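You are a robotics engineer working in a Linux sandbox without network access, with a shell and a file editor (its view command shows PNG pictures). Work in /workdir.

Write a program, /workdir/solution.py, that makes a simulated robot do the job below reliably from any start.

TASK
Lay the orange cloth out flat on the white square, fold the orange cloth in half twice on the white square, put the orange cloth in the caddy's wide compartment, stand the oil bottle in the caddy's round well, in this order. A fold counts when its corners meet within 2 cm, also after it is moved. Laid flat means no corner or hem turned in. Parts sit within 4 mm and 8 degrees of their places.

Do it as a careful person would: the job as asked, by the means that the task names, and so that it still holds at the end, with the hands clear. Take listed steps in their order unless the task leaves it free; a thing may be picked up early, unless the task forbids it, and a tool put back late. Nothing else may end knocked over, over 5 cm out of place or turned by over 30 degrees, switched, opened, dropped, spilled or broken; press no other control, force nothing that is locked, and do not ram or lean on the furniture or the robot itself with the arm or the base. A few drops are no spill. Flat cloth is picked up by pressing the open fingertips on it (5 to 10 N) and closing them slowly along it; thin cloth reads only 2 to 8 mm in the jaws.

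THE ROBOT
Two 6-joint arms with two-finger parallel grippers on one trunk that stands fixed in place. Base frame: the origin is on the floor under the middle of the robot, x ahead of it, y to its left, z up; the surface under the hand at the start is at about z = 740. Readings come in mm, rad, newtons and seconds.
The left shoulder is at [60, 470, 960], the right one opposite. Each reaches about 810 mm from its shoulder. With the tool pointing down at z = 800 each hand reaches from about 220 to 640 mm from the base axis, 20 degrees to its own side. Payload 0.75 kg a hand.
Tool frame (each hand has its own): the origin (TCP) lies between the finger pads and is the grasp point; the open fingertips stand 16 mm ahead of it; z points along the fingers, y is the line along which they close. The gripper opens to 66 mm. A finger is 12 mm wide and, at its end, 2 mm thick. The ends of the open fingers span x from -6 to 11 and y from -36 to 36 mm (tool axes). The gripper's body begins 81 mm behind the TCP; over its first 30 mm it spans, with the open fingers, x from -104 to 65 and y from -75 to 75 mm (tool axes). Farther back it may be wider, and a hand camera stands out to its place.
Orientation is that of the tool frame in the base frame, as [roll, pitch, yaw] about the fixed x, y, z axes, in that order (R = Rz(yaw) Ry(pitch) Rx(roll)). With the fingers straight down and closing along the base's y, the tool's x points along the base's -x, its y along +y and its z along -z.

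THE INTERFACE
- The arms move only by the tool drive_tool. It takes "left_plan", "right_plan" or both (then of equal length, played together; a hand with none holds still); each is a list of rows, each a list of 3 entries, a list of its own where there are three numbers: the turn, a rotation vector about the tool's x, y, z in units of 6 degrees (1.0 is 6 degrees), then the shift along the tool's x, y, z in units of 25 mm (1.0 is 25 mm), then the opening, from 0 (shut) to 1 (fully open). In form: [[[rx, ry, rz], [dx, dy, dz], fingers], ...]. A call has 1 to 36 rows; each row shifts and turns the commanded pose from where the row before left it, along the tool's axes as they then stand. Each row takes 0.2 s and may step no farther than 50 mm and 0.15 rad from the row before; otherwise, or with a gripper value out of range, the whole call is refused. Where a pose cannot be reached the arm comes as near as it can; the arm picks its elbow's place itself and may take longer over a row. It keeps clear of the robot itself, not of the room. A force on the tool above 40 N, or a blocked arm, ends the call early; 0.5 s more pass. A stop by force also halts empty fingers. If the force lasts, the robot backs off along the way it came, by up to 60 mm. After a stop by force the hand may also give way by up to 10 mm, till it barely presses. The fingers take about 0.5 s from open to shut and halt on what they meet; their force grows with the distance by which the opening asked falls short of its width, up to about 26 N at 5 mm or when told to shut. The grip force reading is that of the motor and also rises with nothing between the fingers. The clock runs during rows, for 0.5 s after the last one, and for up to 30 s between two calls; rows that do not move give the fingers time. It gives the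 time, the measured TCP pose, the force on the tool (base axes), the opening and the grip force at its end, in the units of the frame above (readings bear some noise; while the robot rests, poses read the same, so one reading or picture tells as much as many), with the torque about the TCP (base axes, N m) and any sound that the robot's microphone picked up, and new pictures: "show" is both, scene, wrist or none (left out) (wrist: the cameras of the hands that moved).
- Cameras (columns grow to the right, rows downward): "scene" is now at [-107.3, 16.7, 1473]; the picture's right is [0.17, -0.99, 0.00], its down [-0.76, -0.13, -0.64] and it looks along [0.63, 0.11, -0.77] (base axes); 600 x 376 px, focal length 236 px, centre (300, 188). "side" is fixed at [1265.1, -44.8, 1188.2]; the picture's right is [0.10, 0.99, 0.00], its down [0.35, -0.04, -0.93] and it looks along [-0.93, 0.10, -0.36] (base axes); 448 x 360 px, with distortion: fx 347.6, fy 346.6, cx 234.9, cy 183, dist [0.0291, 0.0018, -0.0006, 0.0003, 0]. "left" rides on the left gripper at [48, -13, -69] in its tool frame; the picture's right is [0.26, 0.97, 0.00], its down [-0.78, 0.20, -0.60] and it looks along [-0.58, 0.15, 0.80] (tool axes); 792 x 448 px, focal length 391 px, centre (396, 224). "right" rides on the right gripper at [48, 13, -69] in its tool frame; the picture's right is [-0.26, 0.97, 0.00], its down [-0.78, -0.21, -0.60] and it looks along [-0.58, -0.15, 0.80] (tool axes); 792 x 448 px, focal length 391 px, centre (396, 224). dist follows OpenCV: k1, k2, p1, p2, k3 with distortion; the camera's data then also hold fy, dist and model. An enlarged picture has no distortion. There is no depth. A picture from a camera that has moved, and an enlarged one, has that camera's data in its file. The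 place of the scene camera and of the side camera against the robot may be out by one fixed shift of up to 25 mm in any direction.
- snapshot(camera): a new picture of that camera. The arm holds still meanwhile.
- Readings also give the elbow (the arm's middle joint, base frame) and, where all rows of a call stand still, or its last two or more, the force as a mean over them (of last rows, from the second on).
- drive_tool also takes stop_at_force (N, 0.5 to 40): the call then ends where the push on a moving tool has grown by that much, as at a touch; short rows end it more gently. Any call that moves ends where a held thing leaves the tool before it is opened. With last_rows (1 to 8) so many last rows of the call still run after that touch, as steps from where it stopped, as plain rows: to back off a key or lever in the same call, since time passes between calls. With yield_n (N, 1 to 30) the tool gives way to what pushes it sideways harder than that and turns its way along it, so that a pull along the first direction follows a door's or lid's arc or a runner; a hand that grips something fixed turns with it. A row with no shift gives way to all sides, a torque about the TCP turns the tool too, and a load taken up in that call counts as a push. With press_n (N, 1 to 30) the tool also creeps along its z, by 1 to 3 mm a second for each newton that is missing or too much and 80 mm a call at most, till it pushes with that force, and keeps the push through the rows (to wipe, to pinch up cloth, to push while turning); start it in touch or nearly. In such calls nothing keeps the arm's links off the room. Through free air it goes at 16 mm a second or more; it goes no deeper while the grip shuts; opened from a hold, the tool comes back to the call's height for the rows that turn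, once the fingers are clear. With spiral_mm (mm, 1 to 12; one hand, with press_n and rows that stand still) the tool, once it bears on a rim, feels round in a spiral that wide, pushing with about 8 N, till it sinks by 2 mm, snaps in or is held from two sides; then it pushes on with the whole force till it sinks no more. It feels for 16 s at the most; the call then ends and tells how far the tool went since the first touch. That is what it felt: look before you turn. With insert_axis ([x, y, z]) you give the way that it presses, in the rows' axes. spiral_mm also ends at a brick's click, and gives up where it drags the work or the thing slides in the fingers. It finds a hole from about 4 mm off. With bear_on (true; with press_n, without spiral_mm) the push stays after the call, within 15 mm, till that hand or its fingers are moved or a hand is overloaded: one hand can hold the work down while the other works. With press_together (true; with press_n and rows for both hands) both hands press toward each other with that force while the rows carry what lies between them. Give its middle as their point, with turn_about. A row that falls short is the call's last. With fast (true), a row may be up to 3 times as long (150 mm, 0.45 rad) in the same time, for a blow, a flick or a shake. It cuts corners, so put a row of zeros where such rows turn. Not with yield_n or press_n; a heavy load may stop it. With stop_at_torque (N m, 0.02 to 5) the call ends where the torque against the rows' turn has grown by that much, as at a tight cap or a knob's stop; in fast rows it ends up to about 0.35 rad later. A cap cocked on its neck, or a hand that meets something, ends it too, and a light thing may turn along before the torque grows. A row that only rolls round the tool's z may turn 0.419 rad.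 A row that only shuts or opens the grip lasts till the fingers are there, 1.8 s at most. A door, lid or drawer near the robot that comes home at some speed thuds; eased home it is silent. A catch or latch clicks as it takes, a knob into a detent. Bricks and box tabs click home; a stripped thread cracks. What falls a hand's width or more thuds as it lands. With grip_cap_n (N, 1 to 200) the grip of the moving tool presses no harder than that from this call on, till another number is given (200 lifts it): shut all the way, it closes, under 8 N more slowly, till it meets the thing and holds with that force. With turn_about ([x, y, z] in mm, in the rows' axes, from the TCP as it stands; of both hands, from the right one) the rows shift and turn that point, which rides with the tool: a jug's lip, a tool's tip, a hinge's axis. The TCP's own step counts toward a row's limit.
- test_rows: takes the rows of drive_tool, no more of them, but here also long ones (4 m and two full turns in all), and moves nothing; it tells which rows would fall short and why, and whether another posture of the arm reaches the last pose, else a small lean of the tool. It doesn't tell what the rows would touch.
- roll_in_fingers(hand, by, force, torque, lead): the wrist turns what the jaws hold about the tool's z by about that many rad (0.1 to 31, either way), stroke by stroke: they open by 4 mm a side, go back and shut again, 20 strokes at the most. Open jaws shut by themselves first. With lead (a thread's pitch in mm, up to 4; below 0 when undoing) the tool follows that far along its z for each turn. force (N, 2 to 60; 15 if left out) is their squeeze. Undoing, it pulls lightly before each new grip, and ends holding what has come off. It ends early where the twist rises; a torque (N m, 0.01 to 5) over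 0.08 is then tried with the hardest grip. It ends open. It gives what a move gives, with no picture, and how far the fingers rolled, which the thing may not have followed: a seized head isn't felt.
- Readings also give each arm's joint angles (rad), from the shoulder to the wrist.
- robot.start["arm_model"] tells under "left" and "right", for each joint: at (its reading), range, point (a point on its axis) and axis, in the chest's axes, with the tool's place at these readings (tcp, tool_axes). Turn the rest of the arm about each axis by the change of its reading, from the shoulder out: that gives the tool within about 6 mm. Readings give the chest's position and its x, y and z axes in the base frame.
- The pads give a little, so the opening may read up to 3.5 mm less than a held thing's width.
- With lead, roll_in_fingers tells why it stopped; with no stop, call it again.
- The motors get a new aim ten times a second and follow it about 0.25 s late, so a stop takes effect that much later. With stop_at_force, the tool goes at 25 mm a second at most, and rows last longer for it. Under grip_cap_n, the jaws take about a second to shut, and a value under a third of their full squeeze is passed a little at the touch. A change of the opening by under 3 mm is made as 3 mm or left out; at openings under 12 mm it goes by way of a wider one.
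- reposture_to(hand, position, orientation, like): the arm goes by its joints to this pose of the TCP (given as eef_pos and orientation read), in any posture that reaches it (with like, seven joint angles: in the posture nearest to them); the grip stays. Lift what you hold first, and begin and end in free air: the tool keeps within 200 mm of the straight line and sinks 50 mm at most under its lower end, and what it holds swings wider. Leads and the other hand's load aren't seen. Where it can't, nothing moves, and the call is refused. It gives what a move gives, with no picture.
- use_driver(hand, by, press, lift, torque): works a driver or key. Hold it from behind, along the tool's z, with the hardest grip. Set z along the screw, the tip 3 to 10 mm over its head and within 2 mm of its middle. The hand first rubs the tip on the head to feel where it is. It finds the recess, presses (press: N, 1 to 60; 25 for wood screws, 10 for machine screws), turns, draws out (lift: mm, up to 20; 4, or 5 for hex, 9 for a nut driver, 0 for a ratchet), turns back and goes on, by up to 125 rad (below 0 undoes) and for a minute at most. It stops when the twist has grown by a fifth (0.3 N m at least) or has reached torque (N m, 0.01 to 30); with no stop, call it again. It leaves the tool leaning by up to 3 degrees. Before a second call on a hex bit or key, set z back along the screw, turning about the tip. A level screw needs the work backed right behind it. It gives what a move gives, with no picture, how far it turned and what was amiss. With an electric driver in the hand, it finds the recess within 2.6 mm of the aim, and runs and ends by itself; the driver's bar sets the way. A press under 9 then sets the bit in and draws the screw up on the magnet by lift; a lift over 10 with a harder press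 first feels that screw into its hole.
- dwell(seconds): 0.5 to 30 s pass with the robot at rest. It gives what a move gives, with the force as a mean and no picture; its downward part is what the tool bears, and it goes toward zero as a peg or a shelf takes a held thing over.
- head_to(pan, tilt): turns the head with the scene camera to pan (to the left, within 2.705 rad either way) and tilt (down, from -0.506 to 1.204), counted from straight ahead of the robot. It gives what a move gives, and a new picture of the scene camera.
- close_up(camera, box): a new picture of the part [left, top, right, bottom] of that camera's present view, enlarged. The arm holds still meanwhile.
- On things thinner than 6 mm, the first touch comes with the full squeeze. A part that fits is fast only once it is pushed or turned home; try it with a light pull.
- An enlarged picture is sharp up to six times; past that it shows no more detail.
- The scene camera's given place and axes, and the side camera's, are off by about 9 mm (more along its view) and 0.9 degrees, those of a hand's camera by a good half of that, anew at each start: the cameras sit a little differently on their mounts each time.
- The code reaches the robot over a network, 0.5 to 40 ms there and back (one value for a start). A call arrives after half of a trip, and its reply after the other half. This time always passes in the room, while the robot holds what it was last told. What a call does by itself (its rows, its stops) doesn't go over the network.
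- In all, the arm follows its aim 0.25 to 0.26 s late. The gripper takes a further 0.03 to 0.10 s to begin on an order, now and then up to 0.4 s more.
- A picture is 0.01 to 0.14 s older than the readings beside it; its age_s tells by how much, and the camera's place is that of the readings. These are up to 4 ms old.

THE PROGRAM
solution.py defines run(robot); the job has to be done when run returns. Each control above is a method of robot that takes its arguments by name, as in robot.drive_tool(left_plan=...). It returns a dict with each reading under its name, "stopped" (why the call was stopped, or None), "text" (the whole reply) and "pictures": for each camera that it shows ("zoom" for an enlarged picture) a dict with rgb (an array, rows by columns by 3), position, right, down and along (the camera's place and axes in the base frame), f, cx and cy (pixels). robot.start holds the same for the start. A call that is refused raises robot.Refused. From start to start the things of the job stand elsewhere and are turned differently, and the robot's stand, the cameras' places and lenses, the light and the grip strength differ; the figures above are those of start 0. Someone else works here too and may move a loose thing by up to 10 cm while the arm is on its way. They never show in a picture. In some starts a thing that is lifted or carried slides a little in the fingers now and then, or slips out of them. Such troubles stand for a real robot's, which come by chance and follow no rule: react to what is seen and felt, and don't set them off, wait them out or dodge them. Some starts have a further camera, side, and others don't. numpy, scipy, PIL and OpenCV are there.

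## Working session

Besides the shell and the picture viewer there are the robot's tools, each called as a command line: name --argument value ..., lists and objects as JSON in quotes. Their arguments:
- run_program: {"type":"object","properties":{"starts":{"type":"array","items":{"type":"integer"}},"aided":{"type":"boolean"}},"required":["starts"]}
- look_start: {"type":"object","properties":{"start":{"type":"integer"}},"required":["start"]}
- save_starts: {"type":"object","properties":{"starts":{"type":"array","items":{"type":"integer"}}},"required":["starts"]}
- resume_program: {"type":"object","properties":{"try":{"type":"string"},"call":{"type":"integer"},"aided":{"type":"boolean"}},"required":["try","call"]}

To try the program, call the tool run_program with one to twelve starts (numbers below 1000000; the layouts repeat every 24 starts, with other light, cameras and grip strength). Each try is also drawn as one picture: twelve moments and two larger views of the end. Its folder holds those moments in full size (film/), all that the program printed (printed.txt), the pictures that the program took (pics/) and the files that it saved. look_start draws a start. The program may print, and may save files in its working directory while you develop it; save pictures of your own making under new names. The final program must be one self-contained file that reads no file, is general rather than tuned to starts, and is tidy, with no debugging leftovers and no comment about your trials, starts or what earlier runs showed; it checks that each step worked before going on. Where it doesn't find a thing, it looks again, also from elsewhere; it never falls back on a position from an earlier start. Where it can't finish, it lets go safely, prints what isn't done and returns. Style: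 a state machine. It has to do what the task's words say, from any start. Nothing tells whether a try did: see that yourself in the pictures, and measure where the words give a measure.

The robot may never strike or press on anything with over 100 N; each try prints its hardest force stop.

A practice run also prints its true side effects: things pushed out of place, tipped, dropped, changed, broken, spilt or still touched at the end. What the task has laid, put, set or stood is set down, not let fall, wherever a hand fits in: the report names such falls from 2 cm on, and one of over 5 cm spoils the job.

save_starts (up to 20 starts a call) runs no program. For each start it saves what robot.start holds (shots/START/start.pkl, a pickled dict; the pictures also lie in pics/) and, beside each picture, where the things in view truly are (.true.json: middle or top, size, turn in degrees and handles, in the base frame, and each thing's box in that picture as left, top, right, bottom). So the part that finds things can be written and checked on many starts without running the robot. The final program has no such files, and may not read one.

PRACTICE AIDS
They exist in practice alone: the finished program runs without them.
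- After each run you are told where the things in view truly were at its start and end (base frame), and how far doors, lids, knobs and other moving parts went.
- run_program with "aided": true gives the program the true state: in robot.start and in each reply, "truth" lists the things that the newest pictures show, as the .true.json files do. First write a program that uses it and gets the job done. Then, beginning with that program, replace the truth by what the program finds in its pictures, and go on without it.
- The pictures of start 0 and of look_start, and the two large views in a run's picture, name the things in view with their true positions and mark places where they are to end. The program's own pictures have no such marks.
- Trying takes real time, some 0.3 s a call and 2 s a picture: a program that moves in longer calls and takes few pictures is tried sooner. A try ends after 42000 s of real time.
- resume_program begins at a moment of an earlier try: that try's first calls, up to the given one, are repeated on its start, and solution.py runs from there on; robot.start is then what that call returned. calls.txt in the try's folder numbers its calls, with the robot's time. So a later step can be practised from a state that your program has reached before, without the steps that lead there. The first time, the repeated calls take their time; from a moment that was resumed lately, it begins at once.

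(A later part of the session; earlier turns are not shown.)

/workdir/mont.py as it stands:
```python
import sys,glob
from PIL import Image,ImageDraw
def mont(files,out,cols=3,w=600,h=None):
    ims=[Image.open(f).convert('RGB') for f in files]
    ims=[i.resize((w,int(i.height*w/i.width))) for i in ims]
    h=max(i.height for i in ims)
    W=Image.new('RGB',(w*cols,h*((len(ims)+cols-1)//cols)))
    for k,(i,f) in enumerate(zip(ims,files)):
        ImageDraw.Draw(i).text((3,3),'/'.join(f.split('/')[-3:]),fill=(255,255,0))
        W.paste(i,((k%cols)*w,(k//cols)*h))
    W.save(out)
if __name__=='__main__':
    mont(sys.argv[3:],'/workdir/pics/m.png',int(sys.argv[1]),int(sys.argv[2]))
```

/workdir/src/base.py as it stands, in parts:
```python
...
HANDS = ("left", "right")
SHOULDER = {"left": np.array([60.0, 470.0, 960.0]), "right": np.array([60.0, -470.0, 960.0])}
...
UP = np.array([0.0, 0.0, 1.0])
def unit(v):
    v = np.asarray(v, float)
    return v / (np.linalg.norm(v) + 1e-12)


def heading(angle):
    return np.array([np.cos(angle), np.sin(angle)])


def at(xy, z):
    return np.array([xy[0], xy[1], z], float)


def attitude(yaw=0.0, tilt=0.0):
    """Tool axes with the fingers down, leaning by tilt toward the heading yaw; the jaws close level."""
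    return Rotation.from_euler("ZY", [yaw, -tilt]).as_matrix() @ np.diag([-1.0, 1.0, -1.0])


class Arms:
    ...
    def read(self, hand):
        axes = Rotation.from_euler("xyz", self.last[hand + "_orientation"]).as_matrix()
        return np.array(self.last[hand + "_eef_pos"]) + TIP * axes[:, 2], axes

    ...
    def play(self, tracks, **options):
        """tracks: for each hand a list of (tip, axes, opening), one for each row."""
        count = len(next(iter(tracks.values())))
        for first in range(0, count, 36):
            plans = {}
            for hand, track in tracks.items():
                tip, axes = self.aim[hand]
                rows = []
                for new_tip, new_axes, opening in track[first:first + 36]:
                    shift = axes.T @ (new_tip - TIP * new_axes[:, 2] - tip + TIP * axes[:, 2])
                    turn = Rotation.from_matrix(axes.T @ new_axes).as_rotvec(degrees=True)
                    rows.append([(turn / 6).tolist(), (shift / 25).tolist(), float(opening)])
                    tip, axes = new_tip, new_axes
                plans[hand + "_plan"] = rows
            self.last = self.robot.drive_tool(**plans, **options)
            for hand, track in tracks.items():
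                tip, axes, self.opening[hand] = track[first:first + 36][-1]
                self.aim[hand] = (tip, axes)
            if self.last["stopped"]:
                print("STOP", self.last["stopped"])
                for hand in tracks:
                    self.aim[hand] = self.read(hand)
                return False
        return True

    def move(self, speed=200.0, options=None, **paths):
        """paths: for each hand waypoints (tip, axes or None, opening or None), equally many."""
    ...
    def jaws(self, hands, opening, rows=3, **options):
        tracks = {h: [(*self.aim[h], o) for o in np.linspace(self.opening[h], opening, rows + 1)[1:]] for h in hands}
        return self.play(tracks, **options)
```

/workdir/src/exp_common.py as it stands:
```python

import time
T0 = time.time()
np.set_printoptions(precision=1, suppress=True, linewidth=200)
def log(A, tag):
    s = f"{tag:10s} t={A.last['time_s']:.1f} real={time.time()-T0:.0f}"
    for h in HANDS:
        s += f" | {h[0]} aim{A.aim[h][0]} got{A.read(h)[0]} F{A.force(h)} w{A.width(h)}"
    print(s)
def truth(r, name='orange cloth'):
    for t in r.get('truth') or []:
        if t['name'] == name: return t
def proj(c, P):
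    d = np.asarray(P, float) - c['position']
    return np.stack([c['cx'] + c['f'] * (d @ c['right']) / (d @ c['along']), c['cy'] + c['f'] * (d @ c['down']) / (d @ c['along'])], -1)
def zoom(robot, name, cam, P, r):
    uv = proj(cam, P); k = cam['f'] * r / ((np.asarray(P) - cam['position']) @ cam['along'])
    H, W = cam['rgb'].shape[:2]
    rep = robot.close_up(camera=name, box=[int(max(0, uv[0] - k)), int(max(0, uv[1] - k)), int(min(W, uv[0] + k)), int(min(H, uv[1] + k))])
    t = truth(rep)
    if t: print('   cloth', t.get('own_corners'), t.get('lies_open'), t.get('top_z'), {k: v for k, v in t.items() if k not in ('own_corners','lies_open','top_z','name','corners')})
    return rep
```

run_program --starts '[0,2,5,7]' --aided true

```text
start 0: the program ran to its end; ended at 20 s after 13 calls; force stops 0; side effects: ck cloth is still touched; picture: runs/004_start0/film.png
truly, at the start (base frame, mm): orange cloth middle [434.0, -340.0, 761.0], its own corners [[487.0, -353.0, 741.0], [456.0, -250.0, 741.0], [454.0, -362.0, 773.0], [384.0, -446.0, 742.0]], 22% lying open; white square top [450.0, 60.0, 740.0], turned -90.0 degrees; caddy's wide compartment top [425.0, 390.0, 746.0], turned -90.0 degrees; brown oil bottle middle [402.0, 564.0, 797.0], turned -81.0 degrees; wooden care caddy middle [450.0, 390.0, 760.0], turned -90.0 degrees
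truly, at the end (base frame, mm): orange cloth middle [426.0, -158.0, 751.0], its own corners [[417.0, -130.0, 744.0], [426.0, -323.0, 792.0], [332.0, -94.0, 741.0], [524.0, 14.0, 742.0]], 41% lying open; white square top [450.0, 60.0, 740.0], turned -90.0 degrees; caddy's wide compartment top [425.0, 390.0, 746.0], turned -90.0 degrees; brown oil bottle middle [402.0, 564.0, 797.0], turned -81.0 degrees; wooden care caddy middle [450.0, 390.0, 760.0], turned -90.0 degrees
hover      t=4.1 real=12 | l aim[ 330.  420. 1000.] got[ 330.3  420.  1001.2] F[0.9 0.  2.7] w65.9 | r aim[ 451.3 -269.4  755. ] got[ 454.8 -263.5  760. ] F[ 0.6 -0.5  3.6] w40.1
down       t=5.2 real=21 | l aim[ 330.  420. 1000.] got[ 330.2  419.9 1001. ] F[ 0.4 -1.4  2.7] w65.9 | r aim[ 451.3 -269.4  733. ] got[ 454.6 -264.5  742. ] F[-2.   0.2 12.2] w40.3
STOP stopped in row 3 (right hand): the held thing left the tool; the commanded pose is now the measured one
shut       t=7.3 real=41 | l aim[ 330.  420. 1000.] got[ 329.9  419.9 1000.7] F[ 0.8 -1.1  2.4] w65.9 | r aim[ 454.8 -263.8  741.4] got[ 454.8 -263.8  741.4] F[-3.3 -0.9 13.9] w24.1
up         t=8.8 real=54 | l aim[ 330.  420. 1000.] got[ 330.   419.9 1000.7] F[-1.9 -1.9 -2.3] w65.9 | r aim[ 451.3 -269.4  850. ] got[ 447.  -270.1  839. ] F[ 1.1  0.4 -7.3] w1.7
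hang       t=12.6 real=81 | l aim[ 330.  420. 1000.] got[ 329.9  419.9 1000.9] F[-2.2 -0.2 -1.8] w65.9 | r aim[ 420.  -60. 1200.] got[ 417.8  -58.1 1188.2] F[-0.3 -2.4 -3.7] w1.7
   cloth [[401.0, -92.0, 959.0], [404.0, -57.0, 1212.0], [358.0, -101.0, 905.0], [460.0, 4.0, 802.0]] 0.17 1212.0 {'centre': [420.0, -48.0, 997.0]}
   cloth [[401.0, -92.0, 959.0], [404.0, -57.0, 1212.0], [357.0, -101.0, 905.0], [460.0, 3.0, 802.0]] 0.17 1212.0 {'centre': [420.0, -48.0, 997.0]}
laid       t=19.8 real=141 | l aim[ 330.  420. 1000.] got[ 330.   419.9 1001. ] F[-1.6 -1.2 -0.3] w65.9 | r aim[ 420. -330.  770.] got[ 424.4 -326.7  774.6] F[2.  0.3 4.3] w1.7
   cloth [[417.0, -130.0, 744.0], [426.0, -323.0, 792.0], [332.0, -94.0, 741.0], [524.0, 14.0, 742.0]] 0.41 792.0 {'centre': [426.0, -158.0, 751.0]}
   cloth [[417.0, -130.0, 744.0], [426.0, -323.0, 792.0], [332.0, -94.0, 741.0], [524.0, 14.0, 742.0]] 0.41 792.0 {'centre': [426.0, -158.0, 751.0]}

start 2: the program ran to its end; ended at 16 s after 13 calls; force stops 0; side effects: ck cloth is still touched; picture: runs/004_start2/film.png
truly, at the start (base frame, mm): orange cloth middle [557.0, -337.0, 762.0], its own corners [[597.0, -345.0, 741.0], [550.0, -238.0, 741.0], [620.0, -320.0, 768.0], [531.0, -443.0, 741.0]], 19% lying open; white square top [550.0, 60.0, 740.0], turned -90.0 degrees; caddy's wide compartment top [525.0, 390.0, 746.0], turned -90.0 degrees; brown oil bottle middle [515.0, 556.0, 797.0], turned -88.0 degrees
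truly, at the end (base frame, mm): orange cloth middle [510.0, 49.0, 976.0], its own corners [[453.0, 82.0, 920.0], [514.0, 46.0, 1200.0], [453.0, 128.0, 928.0], [539.0, 29.0, 775.0]], 15% lying open; white square top [550.0, 60.0, 740.0], turned -90.0 degrees; caddy's wide compartment top [525.0, 390.0, 746.0], turned -90.0 degrees; brown oil bottle middle [515.0, 556.0, 797.0], turned -88.0 degrees; wooden care caddy middle [550.0, 390.0, 760.0], turned -90.0 degrees
hover      t=4.1 real=12 | l aim[ 330.  420. 1000.] got[ 329.1  419.1 1001.5] F[ 1.2 -0.8  2.5] w65.9 | r aim[ 551.4 -258.   755. ] got[ 551.4 -254.9  761.4] F[1.7 1.8 3.5] w40.0
down       t=5.2 real=23 | l aim[ 330.  420. 1000.] got[ 328.8  418.9 1001.3] F[ 1.  -0.4  1.8] w65.9 | r aim[ 551.4 -258.   733. ] got[ 552.4 -254.8  743.8] F[-12.   -4.1  10.9] w39.7
shut       t=7.9 real=49 | l aim[ 330.  420. 1000.] got[ 328.6  418.8 1001. ] F[ 0.6 -0.9  1.8] w65.9 | r aim[ 551.4 -258.   733. ] got[ 555.4 -255.5  741.7] F[-5.1 -2.4  8.6] w1.6
up         t=9.4 real=63 | l aim[ 330.  420. 1000.] got[ 328.6  418.7 1001.1] F[ 0.5 -0.8  1.9] w65.9 | r aim[ 551.4 -258.   850. ] got[ 547.5 -258.4  833.5] F[ 0.9  0.3 -5.8] w1.6
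hang       t=13.2 real=90 | l aim[ 330.  420. 1000.] got[ 328.4  418.6 1000.8] F[ 0.  -0.8  0.5] w65.9 | r aim[ 520.  -60. 1200.] got[ 523.7  -57.9 1185.6] F[11.4  9.3  5. ] w1.6
   cloth [[469.0, -32.0, 921.0], [519.0, -49.0, 1206.0], [473.0, 4.0, 922.0], [566.0, -108.0, 785.0]] 0.17 1206.0 {'centre': [523.0, -65.0, 982.0]}
   cloth [[468.0, -32.0, 921.0], [519.0, -49.0, 1206.0], [471.0, 4.0, 922.0], [567.0, -107.0, 786.0]] 0.17 1206.0 {'centre': [523.0, -65.0, 982.0]}
laid       t=16.2 real=116 | l aim[ 330.  420. 1000.] got[ 328.2  418.6 1000.6] F[ 0.4 -0.6  0.7] w65.9 | r aim[ 520. -330.  770.] got[ 518.9   35.9 1181.2] F[-5.1 -5.3 -2.5] w1.6
   cloth [[454.0, 85.0, 920.0], [514.0, 46.0, 1201.0], [451.0, 131.0, 930.0], [542.0, 30.0, 775.0]] 0.15 1201.0 {'centre': [510.0, 50.0, 976.0]}
   cloth [[453.0, 82.0, 920.0], [514.0, 46.0, 1200.0], [453.0, 128.0, 928.0], [539.0, 29.0, 775.0]] 0.15 1200.0 {'centre': [510.0, 49.0, 976.0]}

start 5: the program ran to its end; ended at 17 s after 13 calls; force stops 0; side effects: ck cloth is still touched; picture: runs/004_start5/film.png
truly, at the start (base frame, mm): orange cloth middle [519.0, -290.0, 761.0], its own corners [[554.0, -300.0, 741.0], [524.0, -194.0, 744.0], [572.0, -290.0, 769.0], [472.0, -413.0, 741.0]], 21% lying open; white square top [500.0, 110.0, 740.0], turned -90.0 degrees; caddy's wide compartment top [475.0, 440.0, 746.0], turned -90.0 degrees; brown oil bottle middle [514.0, 602.0, 797.0], turned -68.0 degrees; wooden care caddy middle [500.0, 440.0, 760.0], turned -90.0 degrees
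truly, at the end (base frame, mm): orange cloth middle [480.0, 78.0, 1016.0], its own corners [[473.0, 118.0, 945.0], [465.0, 79.0, 1174.0], [502.0, 13.0, 952.0], [476.0, 72.0, 823.0]], 14% lying open; white square top [500.0, 110.0, 740.0], turned -90.0 degrees; caddy's wide compartment top [475.0, 440.0, 746.0], turned -90.0 degrees; brown oil bottle middle [514.0, 602.0, 797.0], turned -68.0 degrees; wooden care caddy middle [500.0, 440.0, 760.0], turned -90.0 degrees
hover      t=4.1 real=12 | l aim[ 330.  420. 1000.] got[ 330.6  419.1 1001.9] F[2.8 0.8 2.9] w66.0 | r aim[ 523. -214.  755.] got[ 524.4 -210.6  760.8] F[2.3 0.4 3.9] w39.2
down       t=5.2 real=23 | l aim[ 330.  420. 1000.] got[ 330.4  419.  1001.7] F[ 2.  -2.6  1.6] w66.0 | r aim[ 523. -214.  733.] got[ 525.8 -208.8  745. ] F[-6.2 -3.2 12.5] w39.0
shut       t=8.5 real=57 | l aim[ 330.  420. 1000.] got[ 330.   419.  1001.4] F[ 1.3 -0.9  2.1] w66.0 | r aim[ 523. -214.  733.] got[ 529.4 -209.7  744.1] F[-3.  -2.5 10.7] w3.0
up         t=10.1 real=73 | l aim[ 330.  420. 1000.] got[ 329.9  418.9 1001.2] F[ 0.6 -0.7  1.2] w66.0 | r aim[ 523. -214.  850.] got[ 518.5 -215.4  833.5] F[ 1.   1.1 -6.7] w3.0
hang       t=13.4 real=103 | l aim[ 330.  420. 1000.] got[ 329.7  418.7 1000.7] F[ 1.5 -0.4  1.2] w66.0 | r aim[ 470.  -60. 1200.] got[ 471.1  -57.3 1188.8] F[9.8 8.3 3.7] w3.0
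   cloth [[487.0, -31.0, 963.0], [467.0, -60.0, 1194.0], [504.0, -120.0, 972.0], [488.0, -95.0, 845.0]] 0.14 1206.0 {'centre': [487.0, -70.0, 1037.0]}
   cloth [[487.0, -31.0, 963.0], [467.0, -60.0, 1194.0], [504.0, -121.0, 972.0], [487.0, -95.0, 845.0]] 0.14 1206.0 {'centre': [487.0, -69.0, 1037.0]}
laid       t=16.8 real=138 | l aim[ 330.  420. 1000.] got[ 329.5  418.7 1000.5] F[-0.5 -1.5  1. ] w66.0 | r aim[ 470. -330.  770.] got[ 469.4   81.9 1172.2] F[-2.6 -7.1 -2.6] w3.0
   cloth [[474.0, 118.0, 945.0], [465.0, 79.0, 1174.0], [503.0, 17.0, 952.0], [480.0, 71.0, 823.0]] 0.14 1186.0 {'centre': [481.0, 77.0, 1016.0]}
   cloth [[473.0, 118.0, 945.0], [465.0, 79.0, 1174.0], [503.0, 14.0, 952.0], [477.0, 71.0, 823.0]] 0.14 1186.0 {'centre': [481.0, 78.0, 1016.0]}

start 7: the program ran to its end; ended at 22 s after 13 calls; force stops 0; side effects: ck cloth is still touched; picture: runs/004_start7/film.png
truly, at the start (base frame, mm): orange cloth middle [457.0, -335.0, 760.0], its own corners [[511.0, -348.0, 741.0], [453.0, -252.0, 742.0], [395.0, -275.0, 799.0], [393.0, -444.0, 741.0]], 25% lying open; white square top [450.0, 60.0, 740.0], turned -90.0 degrees; caddy's wide compartment top [425.0, 390.0, 746.0], turned -90.0 degrees; brown oil bottle middle [419.0, 572.0, 797.0], turned -117.0 degrees; wooden care caddy middle [450.0, 390.0, 760.0], turned -90.0 degrees
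truly, at the end (base frame, mm): orange cloth middle [427.0, -203.0, 750.0], its own corners [[399.0, -97.0, 752.0], [382.0, -290.0, 742.0], [290.0, -160.0, 741.0], [477.0, -52.0, 741.0]], 48% lying open; white square top [450.0, 60.0, 740.0], turned -90.0 degrees; caddy's wide compartment top [425.0, 390.0, 746.0], turned -90.0 degrees; brown oil bottle middle [419.0, 572.0, 797.0], turned -117.0 degrees; wooden care caddy middle [450.0, 390.0, 760.0], turned -90.0 degrees
hover      t=4.1 real=14 | l aim[ 330.  420. 1000.] got[ 328.2  417.7 1000.7] F[ 0.  -1.4  2.3] w66.0 | r aim[ 454. -272.  755.] got[ 455.1 -269.   760.3] F[2.1 1.2 3.5] w39.5
down       t=5.2 real=28 | l aim[ 330.  420. 1000.] got[ 328.   417.7 1000.5] F[ 0.7 -2.1  1.9] w66.0 | r aim[ 454. -272.  733.] got[ 457.4 -268.   745.5] F[-6.1 -3.8 18.8] w39.0
shut       t=9.2 real=74 | l aim[ 330.  420. 1000.] got[ 327.5  417.5 1000. ] F[ 0.6 -1.2  2.1] w66.0 | r aim[ 454. -272.  733.] got[ 461.9 -268.1  745.6] F[-1.2 -1.5 15.7] w1.6
up         t=10.7 real=91 | l aim[ 330.  420. 1000.] got[327.4 417.5 999.8] F[ 0.5 -1.4  2.4] w66.0 | r aim[ 454. -272.  850.] got[ 449.  -272.   840.3] F[ 0.3  0.2 -6.4] w1.3
hang       t=14.3 real=119 | l aim[ 330.  420. 1000.] got[327.1 417.4 999.5] F[ 0.5 -0.7  1.9] w66.0 | r aim[ 420.  -60. 1200.] got[ 419.7  -59.4 1190.3] F[-0.2 -1.4 -4.7] w1.3
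   cloth [[424.0, -67.0, 928.0], [395.0, -55.0, 1119.0], [368.0, -13.0, 956.0], [458.0, -100.0, 835.0]] 0.14 1184.0 {'centre': [421.0, -65.0, 1020.0]}
   cloth [[423.0, -66.0, 928.0], [395.0, -55.0, 1119.0], [367.0, -13.0, 956.0], [460.0, -101.0, 835.0]] 0.15 1184.0 {'centre': [422.0, -65.0, 1020.0]}
laid       t=21.6 real=176 | l aim[ 330.  420. 1000.] got[327.  417.5 999.1] F[-2.   0.4  0.2] w66.0 | r aim[ 420. -330.  770.] got[ 423.8 -326.1  776.6] F[1.7 0.4 3.7] w1.3
   cloth [[399.0, -97.0, 752.0], [382.0, -290.0, 742.0], [290.0, -160.0, 741.0], [477.0, -52.0, 741.0]] 0.48 780.0 {'centre': [427.0, -203.0, 750.0]}
   cloth [[399.0, -97.0, 752.0], [382.0, -290.0, 742.0], [290.0, -160.0, 741.0], [477.0, -52.0, 741.0]] 0.48 780.0 {'centre': [427.0, -203.0, 750.0]}
```

```bash
cd /workdir; ls runs
```

```text
003_start0
004_start0
004_start2
004_start5
004_start7
```

```bash
cd /workdir
cd runs && python3 /workdir/mont.py 5 400 $(for s in 0 2 5 7; do ls 004_start$s/pics/*.png | tail -5; done)
```

```text
(no output)
```

View /workdir/pics/m.png

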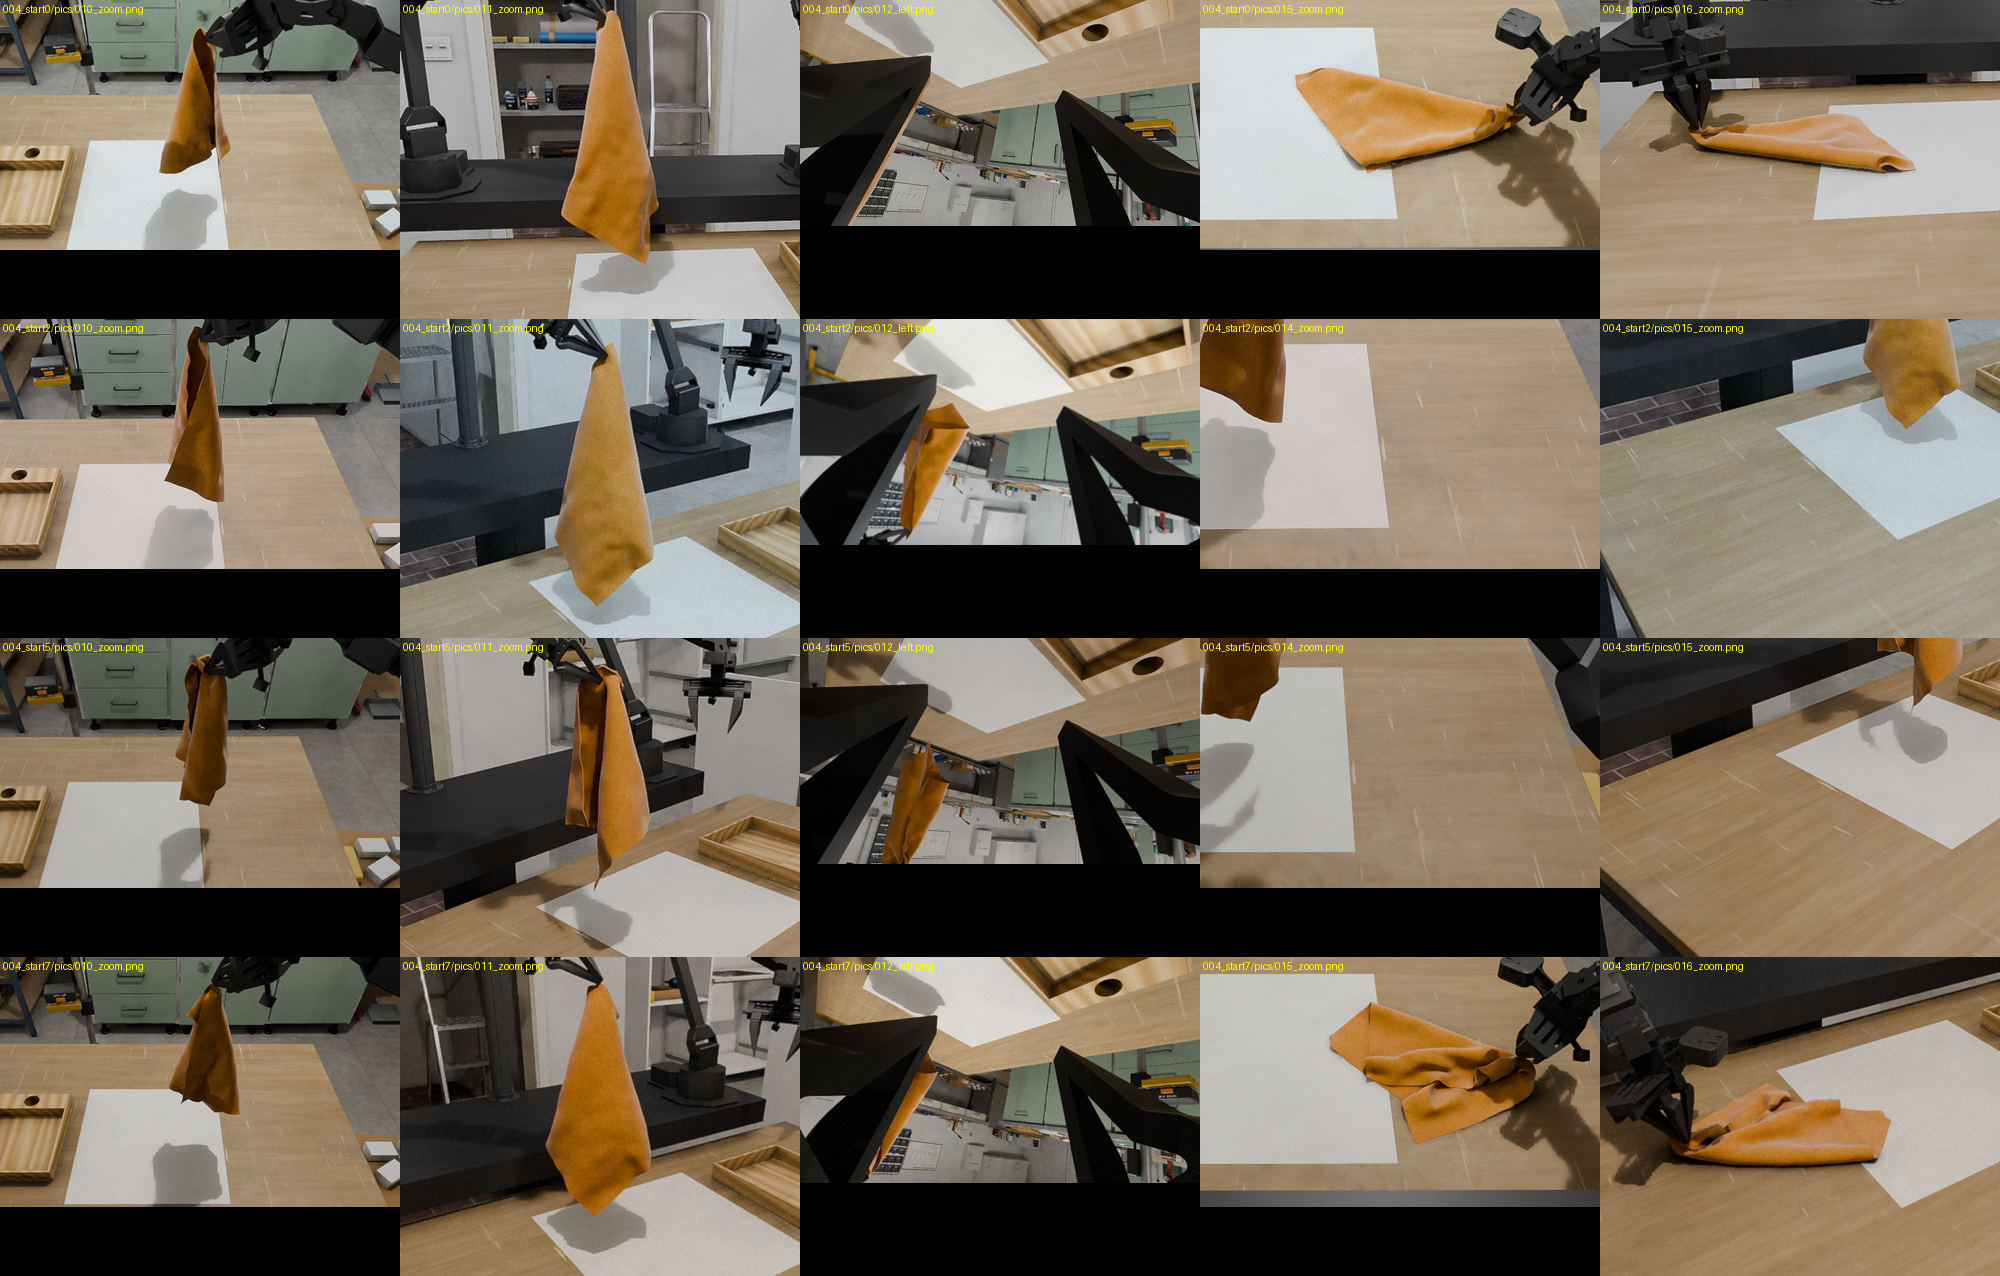

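```bash
cd /workdir/runs && python3 /workdir/mont.py 3 530 $(for s in 0 2 7; do ls 004_start$s/pics/00[1-9]_right.png; done); cat 004_start2/calls.txt
```

```text
1 1.1 s head_to
2 4.1 s drive_tool
3 5.2 s drive_tool
4 7.9 s drive_tool
5 9.4 s drive_tool
6 13.2 s drive_tool
7 14.7 s dwell
8 14.7 s close_up
9 14.7 s close_up
10 14.7 s snapshot
11 16.2 s drive_tool
12 16.2 s close_up
13 16.2 s close_up
```

View /workdir/pics/m.png

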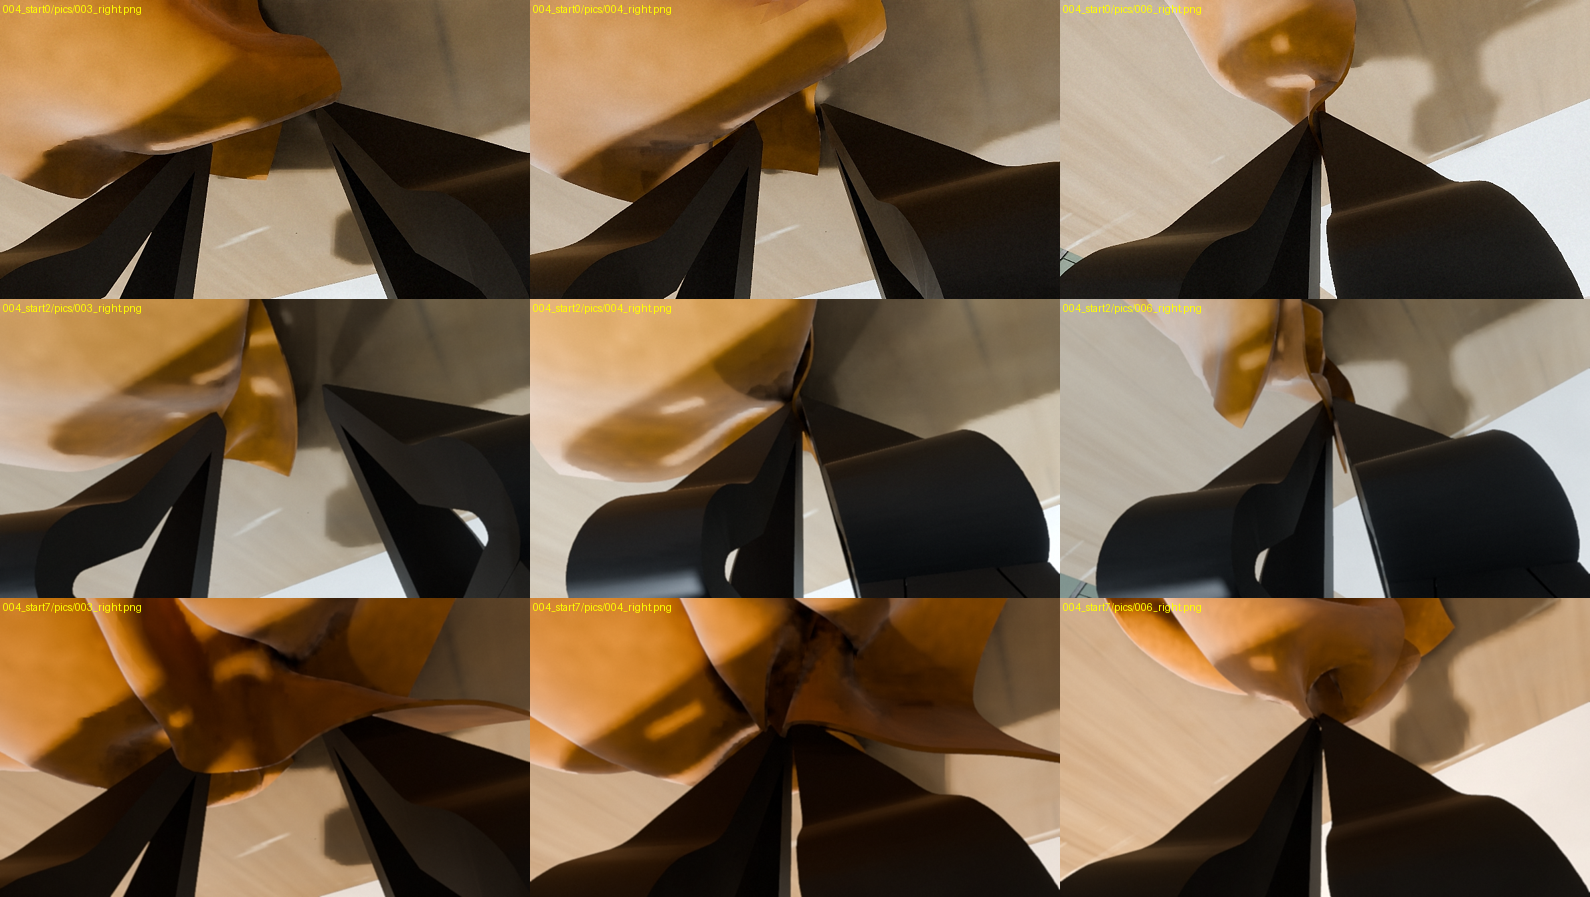

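```bash
cd /workdir
python3 - <<'E'
import re
s=open('/workdir/src/exp_common.py').read()
s=s.replace("import time\n","import time, pickle, builtins\n_LOG = open('log.txt', 'w')\ndef print(*a):\n    builtins.print(*a, file=_LOG, flush=True)\n")
open('/workdir/src/exp_common.py','w').write(s)
s=open('/workdir/src/base.py').read()
s=s.replace('''            if self.last["stopped"]:
                print("STOP", self.last["stopped"])''','''            if self.last["stopped"] or "short" in self.last["text"]:
                print("STOP", self.last["stopped"], [l for l in self.last["text"].split("\\n") if "short" in l])''')
open('/workdir/src/base.py','w').write(s)
E
cat > src/e2.py <<'E'

def run(robot):
    A = Arms(robot)
    S = np.array(truth(robot.start, 'white square')['top'])
    data = dict(S=S, views=[], touch=[], model=robot.start['arm_model'], scene=[])
    def keep(r): return {k: v for k, v in r.items() if k != 'text'}
    A.move(left=[(np.array([300., 470, 1050]), attitude(), 1)], right=[(np.array([300., -470, 1050]), attitude(), 1)])
    r = robot.head_to(pan=0, tilt=0.85); sc = r['pictures']['scene']; data['scene'].append(keep(r))
    for P, rad in ((S, 230), (S + [0, 400, 0], 200), (S + [0, -360, 0], 200)):
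        data['scene'].append(keep(zoom(robot, 'scene', sc, P, rad)))
    r = robot.head_to(pan=0, tilt=0.4); data['scene'].append(keep(r))
    data['scene'].append(keep(zoom(robot, 'scene', r['pictures']['scene'], S, 230)))
    # azimuth from the square's middle, distance, height, extra yaw
    for az, dist, hgt, dyaw in ((140, 250, 330, 0), (140, 250, 330, .35), (110, 230, 300, 0), (80, 240, 280, 0), (90, 380, 260, 0), (120, 380, 200, 0), (135, 300, 130, 0), (135, 300, 130, -.3), (130, 330, 400, -.2), (100, 200, 200, 0), (140, 250, 330, 0)):
        paths = {}
        for h, s in zip(HANDS, (1, -1)):
            p = at(S[:2] + dist * heading(s * np.radians(az)), 740 + hgt); p[0] = max(p[0], 260)
            d = S - p
            yaw = np.arctan2(d[1], d[0]) + s * dyaw
            tilt = np.arctan2(np.hypot(d[0], d[1]), hgt) - np.radians(26)
            R = attitude(yaw, tilt)
            w = p - 216 * R[:, 2] - SHOULDER[h]
            p = p - unit(w) * max(0, np.linalg.norm(w) - 590) + unit(w * [1, 1, 0]) * max(0, 200 - np.linalg.norm(w[:2]))
            paths[h] = [(p, R, 1)]
        A.move(**paths)
        A.jaws(HANDS, 1, 1, show='wrist'); log(A, 'view')
        data['views'].append(keep(A.last))
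    A.jaws(HANDS, 0, 2, show='wrist'); data['shut'] = keep(A.last); log(A, 'shut')
    for dx, tilt in ((-130, 0), (100, .65)):
        P = {h: at(S[:2] + [dx, s * 150], 765) for h, s in zip(HANDS, (1, -1))}
        R = {h: attitude(np.arctan2(*(P[h] - SHOULDER[h])[1::-1]), tilt) for h in HANDS}
        A.move(**{h: [(P[h] + 40 * UP, R[h], .6)] for h in HANDS}); A.move(speed=60, **{h: [(P[h], R[h], .6)] for h in HANDS}); log(A, 'hover')
        A.move(speed=40, **{h: [(P[h] - 32 * UP,)] for h in HANDS}); A.jaws(HANDS, .6, 1, show='wrist'); log(A, 'touch')
        data['touch'].append((keep(A.last), keep(zoom(robot, 'scene', r['pictures']['scene'], S, 230))))
        A.move(**{h: [(P[h] + 60 * UP,)] for h in HANDS})
    pickle.dump(data, open('data.pkl', 'wb'))
E
cat src/base.py src/exp_common.py src/e2.py > solution.py
```

```text
(no output)
```

run_program --starts '[0,3,8,10,16,22]' --aided true

```text
start 0: the program ran to its end; ended at 48 s after 42 calls; force stops 1, the hardest at 40 N; side effects: none; picture: runs/005_start0/film.png
truly, at the start (base frame, mm): orange cloth middle [434.0, -340.0, 761.0], its own corners [[487.0, -353.0, 741.0], [456.0, -250.0, 741.0], [454.0, -362.0, 773.0], [384.0, -446.0, 742.0]], 22% lying open; white square top [450.0, 60.0, 740.0], turned -90.0 degrees; caddy's wide compartment top [425.0, 390.0, 746.0], turned -90.0 degrees; brown oil bottle middle [402.0, 564.0, 797.0], turned -81.0 degrees; wooden care caddy middle [450.0, 390.0, 760.0], turned -90.0 degrees
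truly, at the end (base frame, mm): orange cloth middle [434.0, -340.0, 761.0], its own corners [[487.0, -353.0, 741.0], [456.0, -250.0, 741.0], [454.0, -362.0, 773.0], [384.0, -446.0, 742.0]], 22% lying open; white square top [450.0, 60.0, 740.0], turned -90.0 degrees; caddy's wide compartment top [425.0, 390.0, 746.0], turned -90.0 degrees; brown oil bottle middle [402.0, 564.0, 797.0], turned -81.0 degrees; wooden care caddy middle [450.0, 390.0, 760.0], turned -90.0 degrees; cutlery insert leaflet middle [681.0, 120.0, 558.0], turned -90.0 degrees

start 3: the program ran to its end; ended at 43 s after 42 calls; force stops 0; side effects: none; picture: runs/005_start3/film.png
truly, at the start (base frame, mm): orange cloth middle [542.0, -361.0, 761.0], its own corners [[589.0, -368.0, 741.0], [554.0, -260.0, 742.0], [608.0, -356.0, 768.0], [467.0, -448.0, 741.0]], 19% lying open; white square top [500.0, 10.0, 740.0], turned -90.0 degrees; caddy's wide compartment top [475.0, 340.0, 746.0], turned -90.0 degrees; brown oil bottle middle [486.0, 499.0, 797.0], turned -95.0 degrees
truly, at the end (base frame, mm): orange cloth middle [542.0, -361.0, 761.0], its own corners [[589.0, -368.0, 741.0], [554.0, -260.0, 742.0], [608.0, -356.0, 768.0], [467.0, -448.0, 741.0]], 19% lying open; white square top [500.0, 10.0, 740.0], turned -90.0 degrees; caddy's wide compartment top [475.0, 341.0, 746.0], turned -90.0 degrees; brown oil bottle middle [486.0, 499.0, 797.0], turned -95.0 degrees; wooden care caddy middle [500.0, 341.0, 760.0], turned -90.0 degrees; cutlery insert leaflet middle [731.0, 70.0, 558.0], turned -90.0 degrees

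start 8: the program ran to its end; ended at 46 s after 42 calls; force stops 0; side effects: none; picture: runs/005_start8/film.png
truly, at the start (base frame, mm): orange cloth middle [425.0, -413.0, 761.0], its own corners [[472.0, -408.0, 741.0], [423.0, -323.0, 741.0], [482.0, -367.0, 764.0], [349.0, -492.0, 742.0]], 20% lying open; white square top [400.0, 10.0, 740.0], turned -90.0 degrees; caddy's wide compartment top [375.0, 340.0, 746.0], turned -90.0 degrees; brown oil bottle middle [348.0, 506.0, 797.0], turned -120.0 degrees; wooden care caddy middle [400.0, 340.0, 760.0], turned -90.0 degrees
truly, at the end (base frame, mm): orange cloth middle [425.0, -413.0, 761.0], its own corners [[472.0, -408.0, 741.0], [423.0, -323.0, 741.0], [482.0, -367.0, 764.0], [349.0, -492.0, 742.0]], 20% lying open; white square top [400.0, 10.0, 740.0], turned -90.0 degrees; caddy's wide compartment top [375.0, 341.0, 746.0], turned -90.0 degrees; brown oil bottle middle [348.0, 506.0, 797.0], turned -120.0 degrees; wooden care caddy middle [400.0, 341.0, 760.0], turned -90.0 degrees

start 10: the program ran to its end; ended at 45 s after 42 calls; force stops 1, the hardest at 40 N; side effects: none; picture: runs/005_start10/film.png
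truly, at the start (base frame, mm): orange cloth middle [535.0, -362.0, 762.0], its own corners [[576.0, -358.0, 741.0], [517.0, -273.0, 741.0], [608.0, -326.0, 783.0], [471.0, -487.0, 741.0]], 22% lying open; white square top [600.0, 10.0, 740.0], turned -90.0 degrees; caddy's wide compartment top [575.0, 340.0, 746.0], turned -90.0 degrees; brown oil bottle middle [597.0, 520.0, 797.0], turned -93.0 degrees
truly, at the end (base frame, mm): orange cloth middle [535.0, -362.0, 762.0], its own corners [[576.0, -358.0, 741.0], [517.0, -273.0, 741.0], [608.0, -326.0, 783.0], [471.0, -487.0, 741.0]], 22% lying open; white square top [600.0, 10.0, 740.0], turned -90.0 degrees; caddy's wide compartment top [575.0, 340.0, 746.0], turned -90.0 degrees; brown oil bottle middle [597.0, 520.0, 797.0], turned -93.0 degrees; wooden care caddy middle [600.0, 340.0, 760.0], turned -90.0 degrees

start 16: the program ran to its end; ended at 46 s after 42 calls; force stops 1, the hardest at 40 N; side effects: none; picture: runs/005_start16/film.png
truly, at the start (base frame, mm): orange cloth middle [589.0, -334.0, 760.0], its own corners [[631.0, -364.0, 741.0], [603.0, -247.0, 741.0], [615.0, -323.0, 783.0], [540.0, -448.0, 741.0]], 23% lying open; white square top [550.0, 60.0, 740.0], turned -90.0 degrees; caddy's wide compartment top [525.0, 390.0, 746.0], turned -90.0 degrees; brown oil bottle middle [527.0, 564.0, 797.0], turned -109.0 degrees
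truly, at the end (base frame, mm): orange cloth middle [589.0, -334.0, 760.0], its own corners [[631.0, -364.0, 741.0], [603.0, -247.0, 741.0], [615.0, -323.0, 783.0], [540.0, -448.0, 741.0]], 23% lying open; white square top [550.0, 60.0, 740.0], turned -90.0 degrees; caddy's wide compartment top [525.0, 390.0, 746.0], turned -90.0 degrees; brown oil bottle middle [527.0, 564.0, 797.0], turned -109.0 degrees; wooden care caddy middle [550.0, 390.0, 760.0], turned -90.0 degrees

start 22: the program ran to its end; ended at 46 s after 42 calls; force stops 1, the hardest at 40 N; side effects: none; picture: runs/005_start22/film.png
truly, at the start (base frame, mm): orange cloth middle [500.0, -410.0, 763.0], its own corners [[546.0, -429.0, 741.0], [493.0, -331.0, 741.0], [545.0, -390.0, 782.0], [485.0, -514.0, 741.0]], 20% lying open; white square top [500.0, 10.0, 740.0], turned -90.0 degrees; caddy's wide compartment top [475.0, 340.0, 746.0], turned -90.0 degrees; brown oil bottle middle [510.0, 513.0, 797.0], turned -81.0 degrees; wooden care caddy middle [500.0, 340.0, 760.0], turned -90.0 degrees
truly, at the end (base frame, mm): orange cloth middle [500.0, -410.0, 763.0], its own corners [[546.0, -429.0, 741.0], [493.0, -331.0, 741.0], [545.0, -390.0, 782.0], [485.0, -514.0, 741.0]], 20% lying open; white square top [500.0, 10.0, 740.0], turned -90.0 degrees; caddy's wide compartment top [475.0, 340.0, 746.0], turned -90.0 degrees; brown oil bottle middle [510.0, 513.0, 797.0], turned -81.0 degrees; wooden care caddy middle [500.0, 340.0, 760.0], turned -90.0 degrees
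```

```bash
cd /workdir; ls runs runs/005_start0; grep -h STOP runs/005*/log.txt | cut -c1-300; grep touch runs/005*/log.txt
```

```text
runs:
003_start0
004_start0
004_start2
004_start5
004_start7
005_start0
005_start10
005_start16
005_start22
005_start3
005_start8

runs/005_start0:
calls.txt
data.pkl
film
film.png
log.txt
pics
printed.txt
solution.py
STOP None ["right hand out of reach, approached as far as the arm can: row 3 (row 3: the arm can't take that pose from this posture; short by 0.0 mm and 0.087 rad)"]
STOP stopped in row 4 (left hand): the force on the tool passed its limit at 40 N (the readings are from after the stop); the commanded pose is now the measured one []
STOP stopped in row 4 (left hand): the force on the tool passed its limit at 40 N (the readings are from after the stop); the commanded pose is now the measured one ['right hand out of reach, approached as far as the arm can: row 4 (row 4: joint 2 at its end (1 is at the shoulder); short by 9.0 mm a
STOP None ["right hand out of reach, approached as far as the arm can: row 4 (row 4: the arm can't take that pose from this posture; short by 7.0 mm and 0.017 rad)"]
STOP None ["right hand out of reach, approached as far as the arm can: row 1 (row 1: the arm can't take that pose from this posture; short by 2.0 mm and 0.087 rad)"]
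STOP stopped in row 4 (left hand): the force on the tool passed its limit at 40 N (the readings are from after the stop); the commanded pose is now the measured one []
STOP None ["left hand out of reach, approached as far as the arm can: row 4 (row 4: the arm can't take that pose from this posture; short by 11.0 mm and 0.017 rad)", "right hand out of reach, approached as far as the arm can: row 4 (row 4: the arm can't take that pose from this posture; short by 20.
STOP None ["left hand out of reach, approached as far as the arm can: row 1 (row 1: the arm can't take that pose from this posture; short by 5.0 mm and 0.122 rad)", "right hand out of reach, approached as far as the arm can: row 1 (row 1: the arm can't take that pose from this posture; short by 8.0 
STOP stopped in row 4 (left hand): the force on the tool passed its limit at 40 N (the readings are from after the stop); the commanded pose is now the measured one []
STOP None ["right hand out of reach, approached as far as the arm can: row 4 (row 4: the arm can't take that pose from this posture; short by 20.0 mm and 0.035 rad)"]
STOP None ["left hand out of reach, approached as far as the arm can: row 1 (row 1: the arm can't take that pose from this posture; short by 1.0 mm and 0.07 rad)", "right hand out of reach, approached as far as the arm can: row 1 (row 1: the arm can't take that pose from this posture; short by 4.0 m
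STOP None ["left hand out of reach, approached as far as the arm can: row 1 (row 1: the arm can't take that pose from this posture; short by 39.0 mm and 0.07 rad)"]
runs/005_start0/log.txt:touch      t=39.8 real=114 | l aim[320. 210. 733.] got[325.2 205.8 740.8] F[-2.   2.3 14.2] w39.1 | r aim[320. -90. 733.] got[319.8 -90.2 741.8] F[-1.8 -3.8  9.4] w39.7
runs/005_start0/log.txt:touch      t=46.4 real=135 | l aim[552.5 206.  747.1] got[552.4 206.  747.2] F[-4.2  2.4  3.1] w39.1 | r aim[547.1 -90.8 741.1] got[547.  -90.8 741.1] F[-3.6 -2.2  3.2] w39.9
runs/005_start10/log.txt:touch      t=37.7 real=107 | l aim[470. 160. 733.] got[472.9 164.9 739.3] F[-1.3  1.6 16.8] w39.2 | r aim[ 470. -140.  733.] got[ 471.7 -137.1  740.3] F[0.5 0.3 8.1] w39.5
runs/005_start10/log.txt:touch      t=44.5 real=128 | l aim[703.2 164.4 746.4] got[703.  164.4 746.6] F[-5.9  2.6  2.9] w39.5 | r aim[ 699.2 -139.1  745.7] got[ 699.3 -139.   745.8] F[-2.  -1.2  2. ] w39.5
runs/005_start16/log.txt:touch      t=38.3 real=115 | l aim[420. 210. 733.] got[422.7 207.3 739.7] F[-1.1  0.6  9.8] w39.8 | r aim[420. -90. 733.] got[422.3 -84.4 739.6] F[0.7 0.4 8.8] w39.5
runs/005_start16/log.txt:touch      t=45.0 real=136 | l aim[652.8 206.2 748.8] got[652.7 206.1 748.9] F[-3.2  1.6  2.8] w39.8 | r aim[652.4 -83.3 745.8] got[652.3 -83.2 745.9] F[6.9 4.8 0.9] w39.5
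runs/005_start22/log.txt:touch      t=38.1 real=119 | l aim[370. 160. 733.] got[370.1 158.7 739.4] F[-5.4  4.7 20.1] w39.4 | r aim[ 370. -140.  733.] got[ 372.4 -139.2  737.8] F[-1.  -2.1 12.8] w39.7
runs/005_start22/log.txt:touch      t=44.6 real=140 | l aim[598.5 158.8 747.3] got[598.5 158.8 747.3] F[-0.2  0.5  1.9] w39.4 | r aim[ 602.  -138.1  747.1] got[ 601.9 -138.1  747.2] F[3.6 2.3 0.2] w39.4
runs/005_start3/log.txt:touch      t=36.0 real=113 | l aim[370. 160. 733.] got[375.5 156.8 739.1] F[ 1.  -1.2  7.4] w40.0 | r aim[ 370. -140.  733.] got[ 376.7 -136.4  743.1] F[-3.  -3.   3.3] w39.3
runs/005_start3/log.txt:touch      t=42.2 real=132 | l aim[600. 160. 733.] got[601.6 151.2 742.3] F[-7.1  2.8  8.9] w39.8 | r aim[ 600. -140.  733.] got[ 604.7 -136.2  747.7] F[-12.8  -7.6   9.9] w39.0
runs/005_start8/log.txt:touch      t=37.6 real=109 | l aim[270. 160. 733.] got[271.3 156.3 742.4] F[-1.9  2.2 17.5] w39.9 | r aim[ 270. -140.  733.] got[ 273.2 -137.8  742.1] F[-2.1 -2.6 17.5] w39.6
runs/005_start8/log.txt:touch      t=44.0 real=131 | l aim[500. 160. 733.] got[498.5 155.5 742.3] F[-10.8   7.6  14.7] w39.6 | r aim[ 500. -140.  733.] got[ 501.  -137.2  745.8] F[-17.9 -13.5  22.3] w39.9
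```

```bash
cd /workdir
cd runs && python3 /workdir/mont.py 4 450 $(ls 005_start8/pics/*.png | grep -v 000_ | head -6) $(ls 005_start8/pics/*left.png | tail -14) $(ls 005_start16/pics/*right.png | tail -4)
```

```text
(no output)
```

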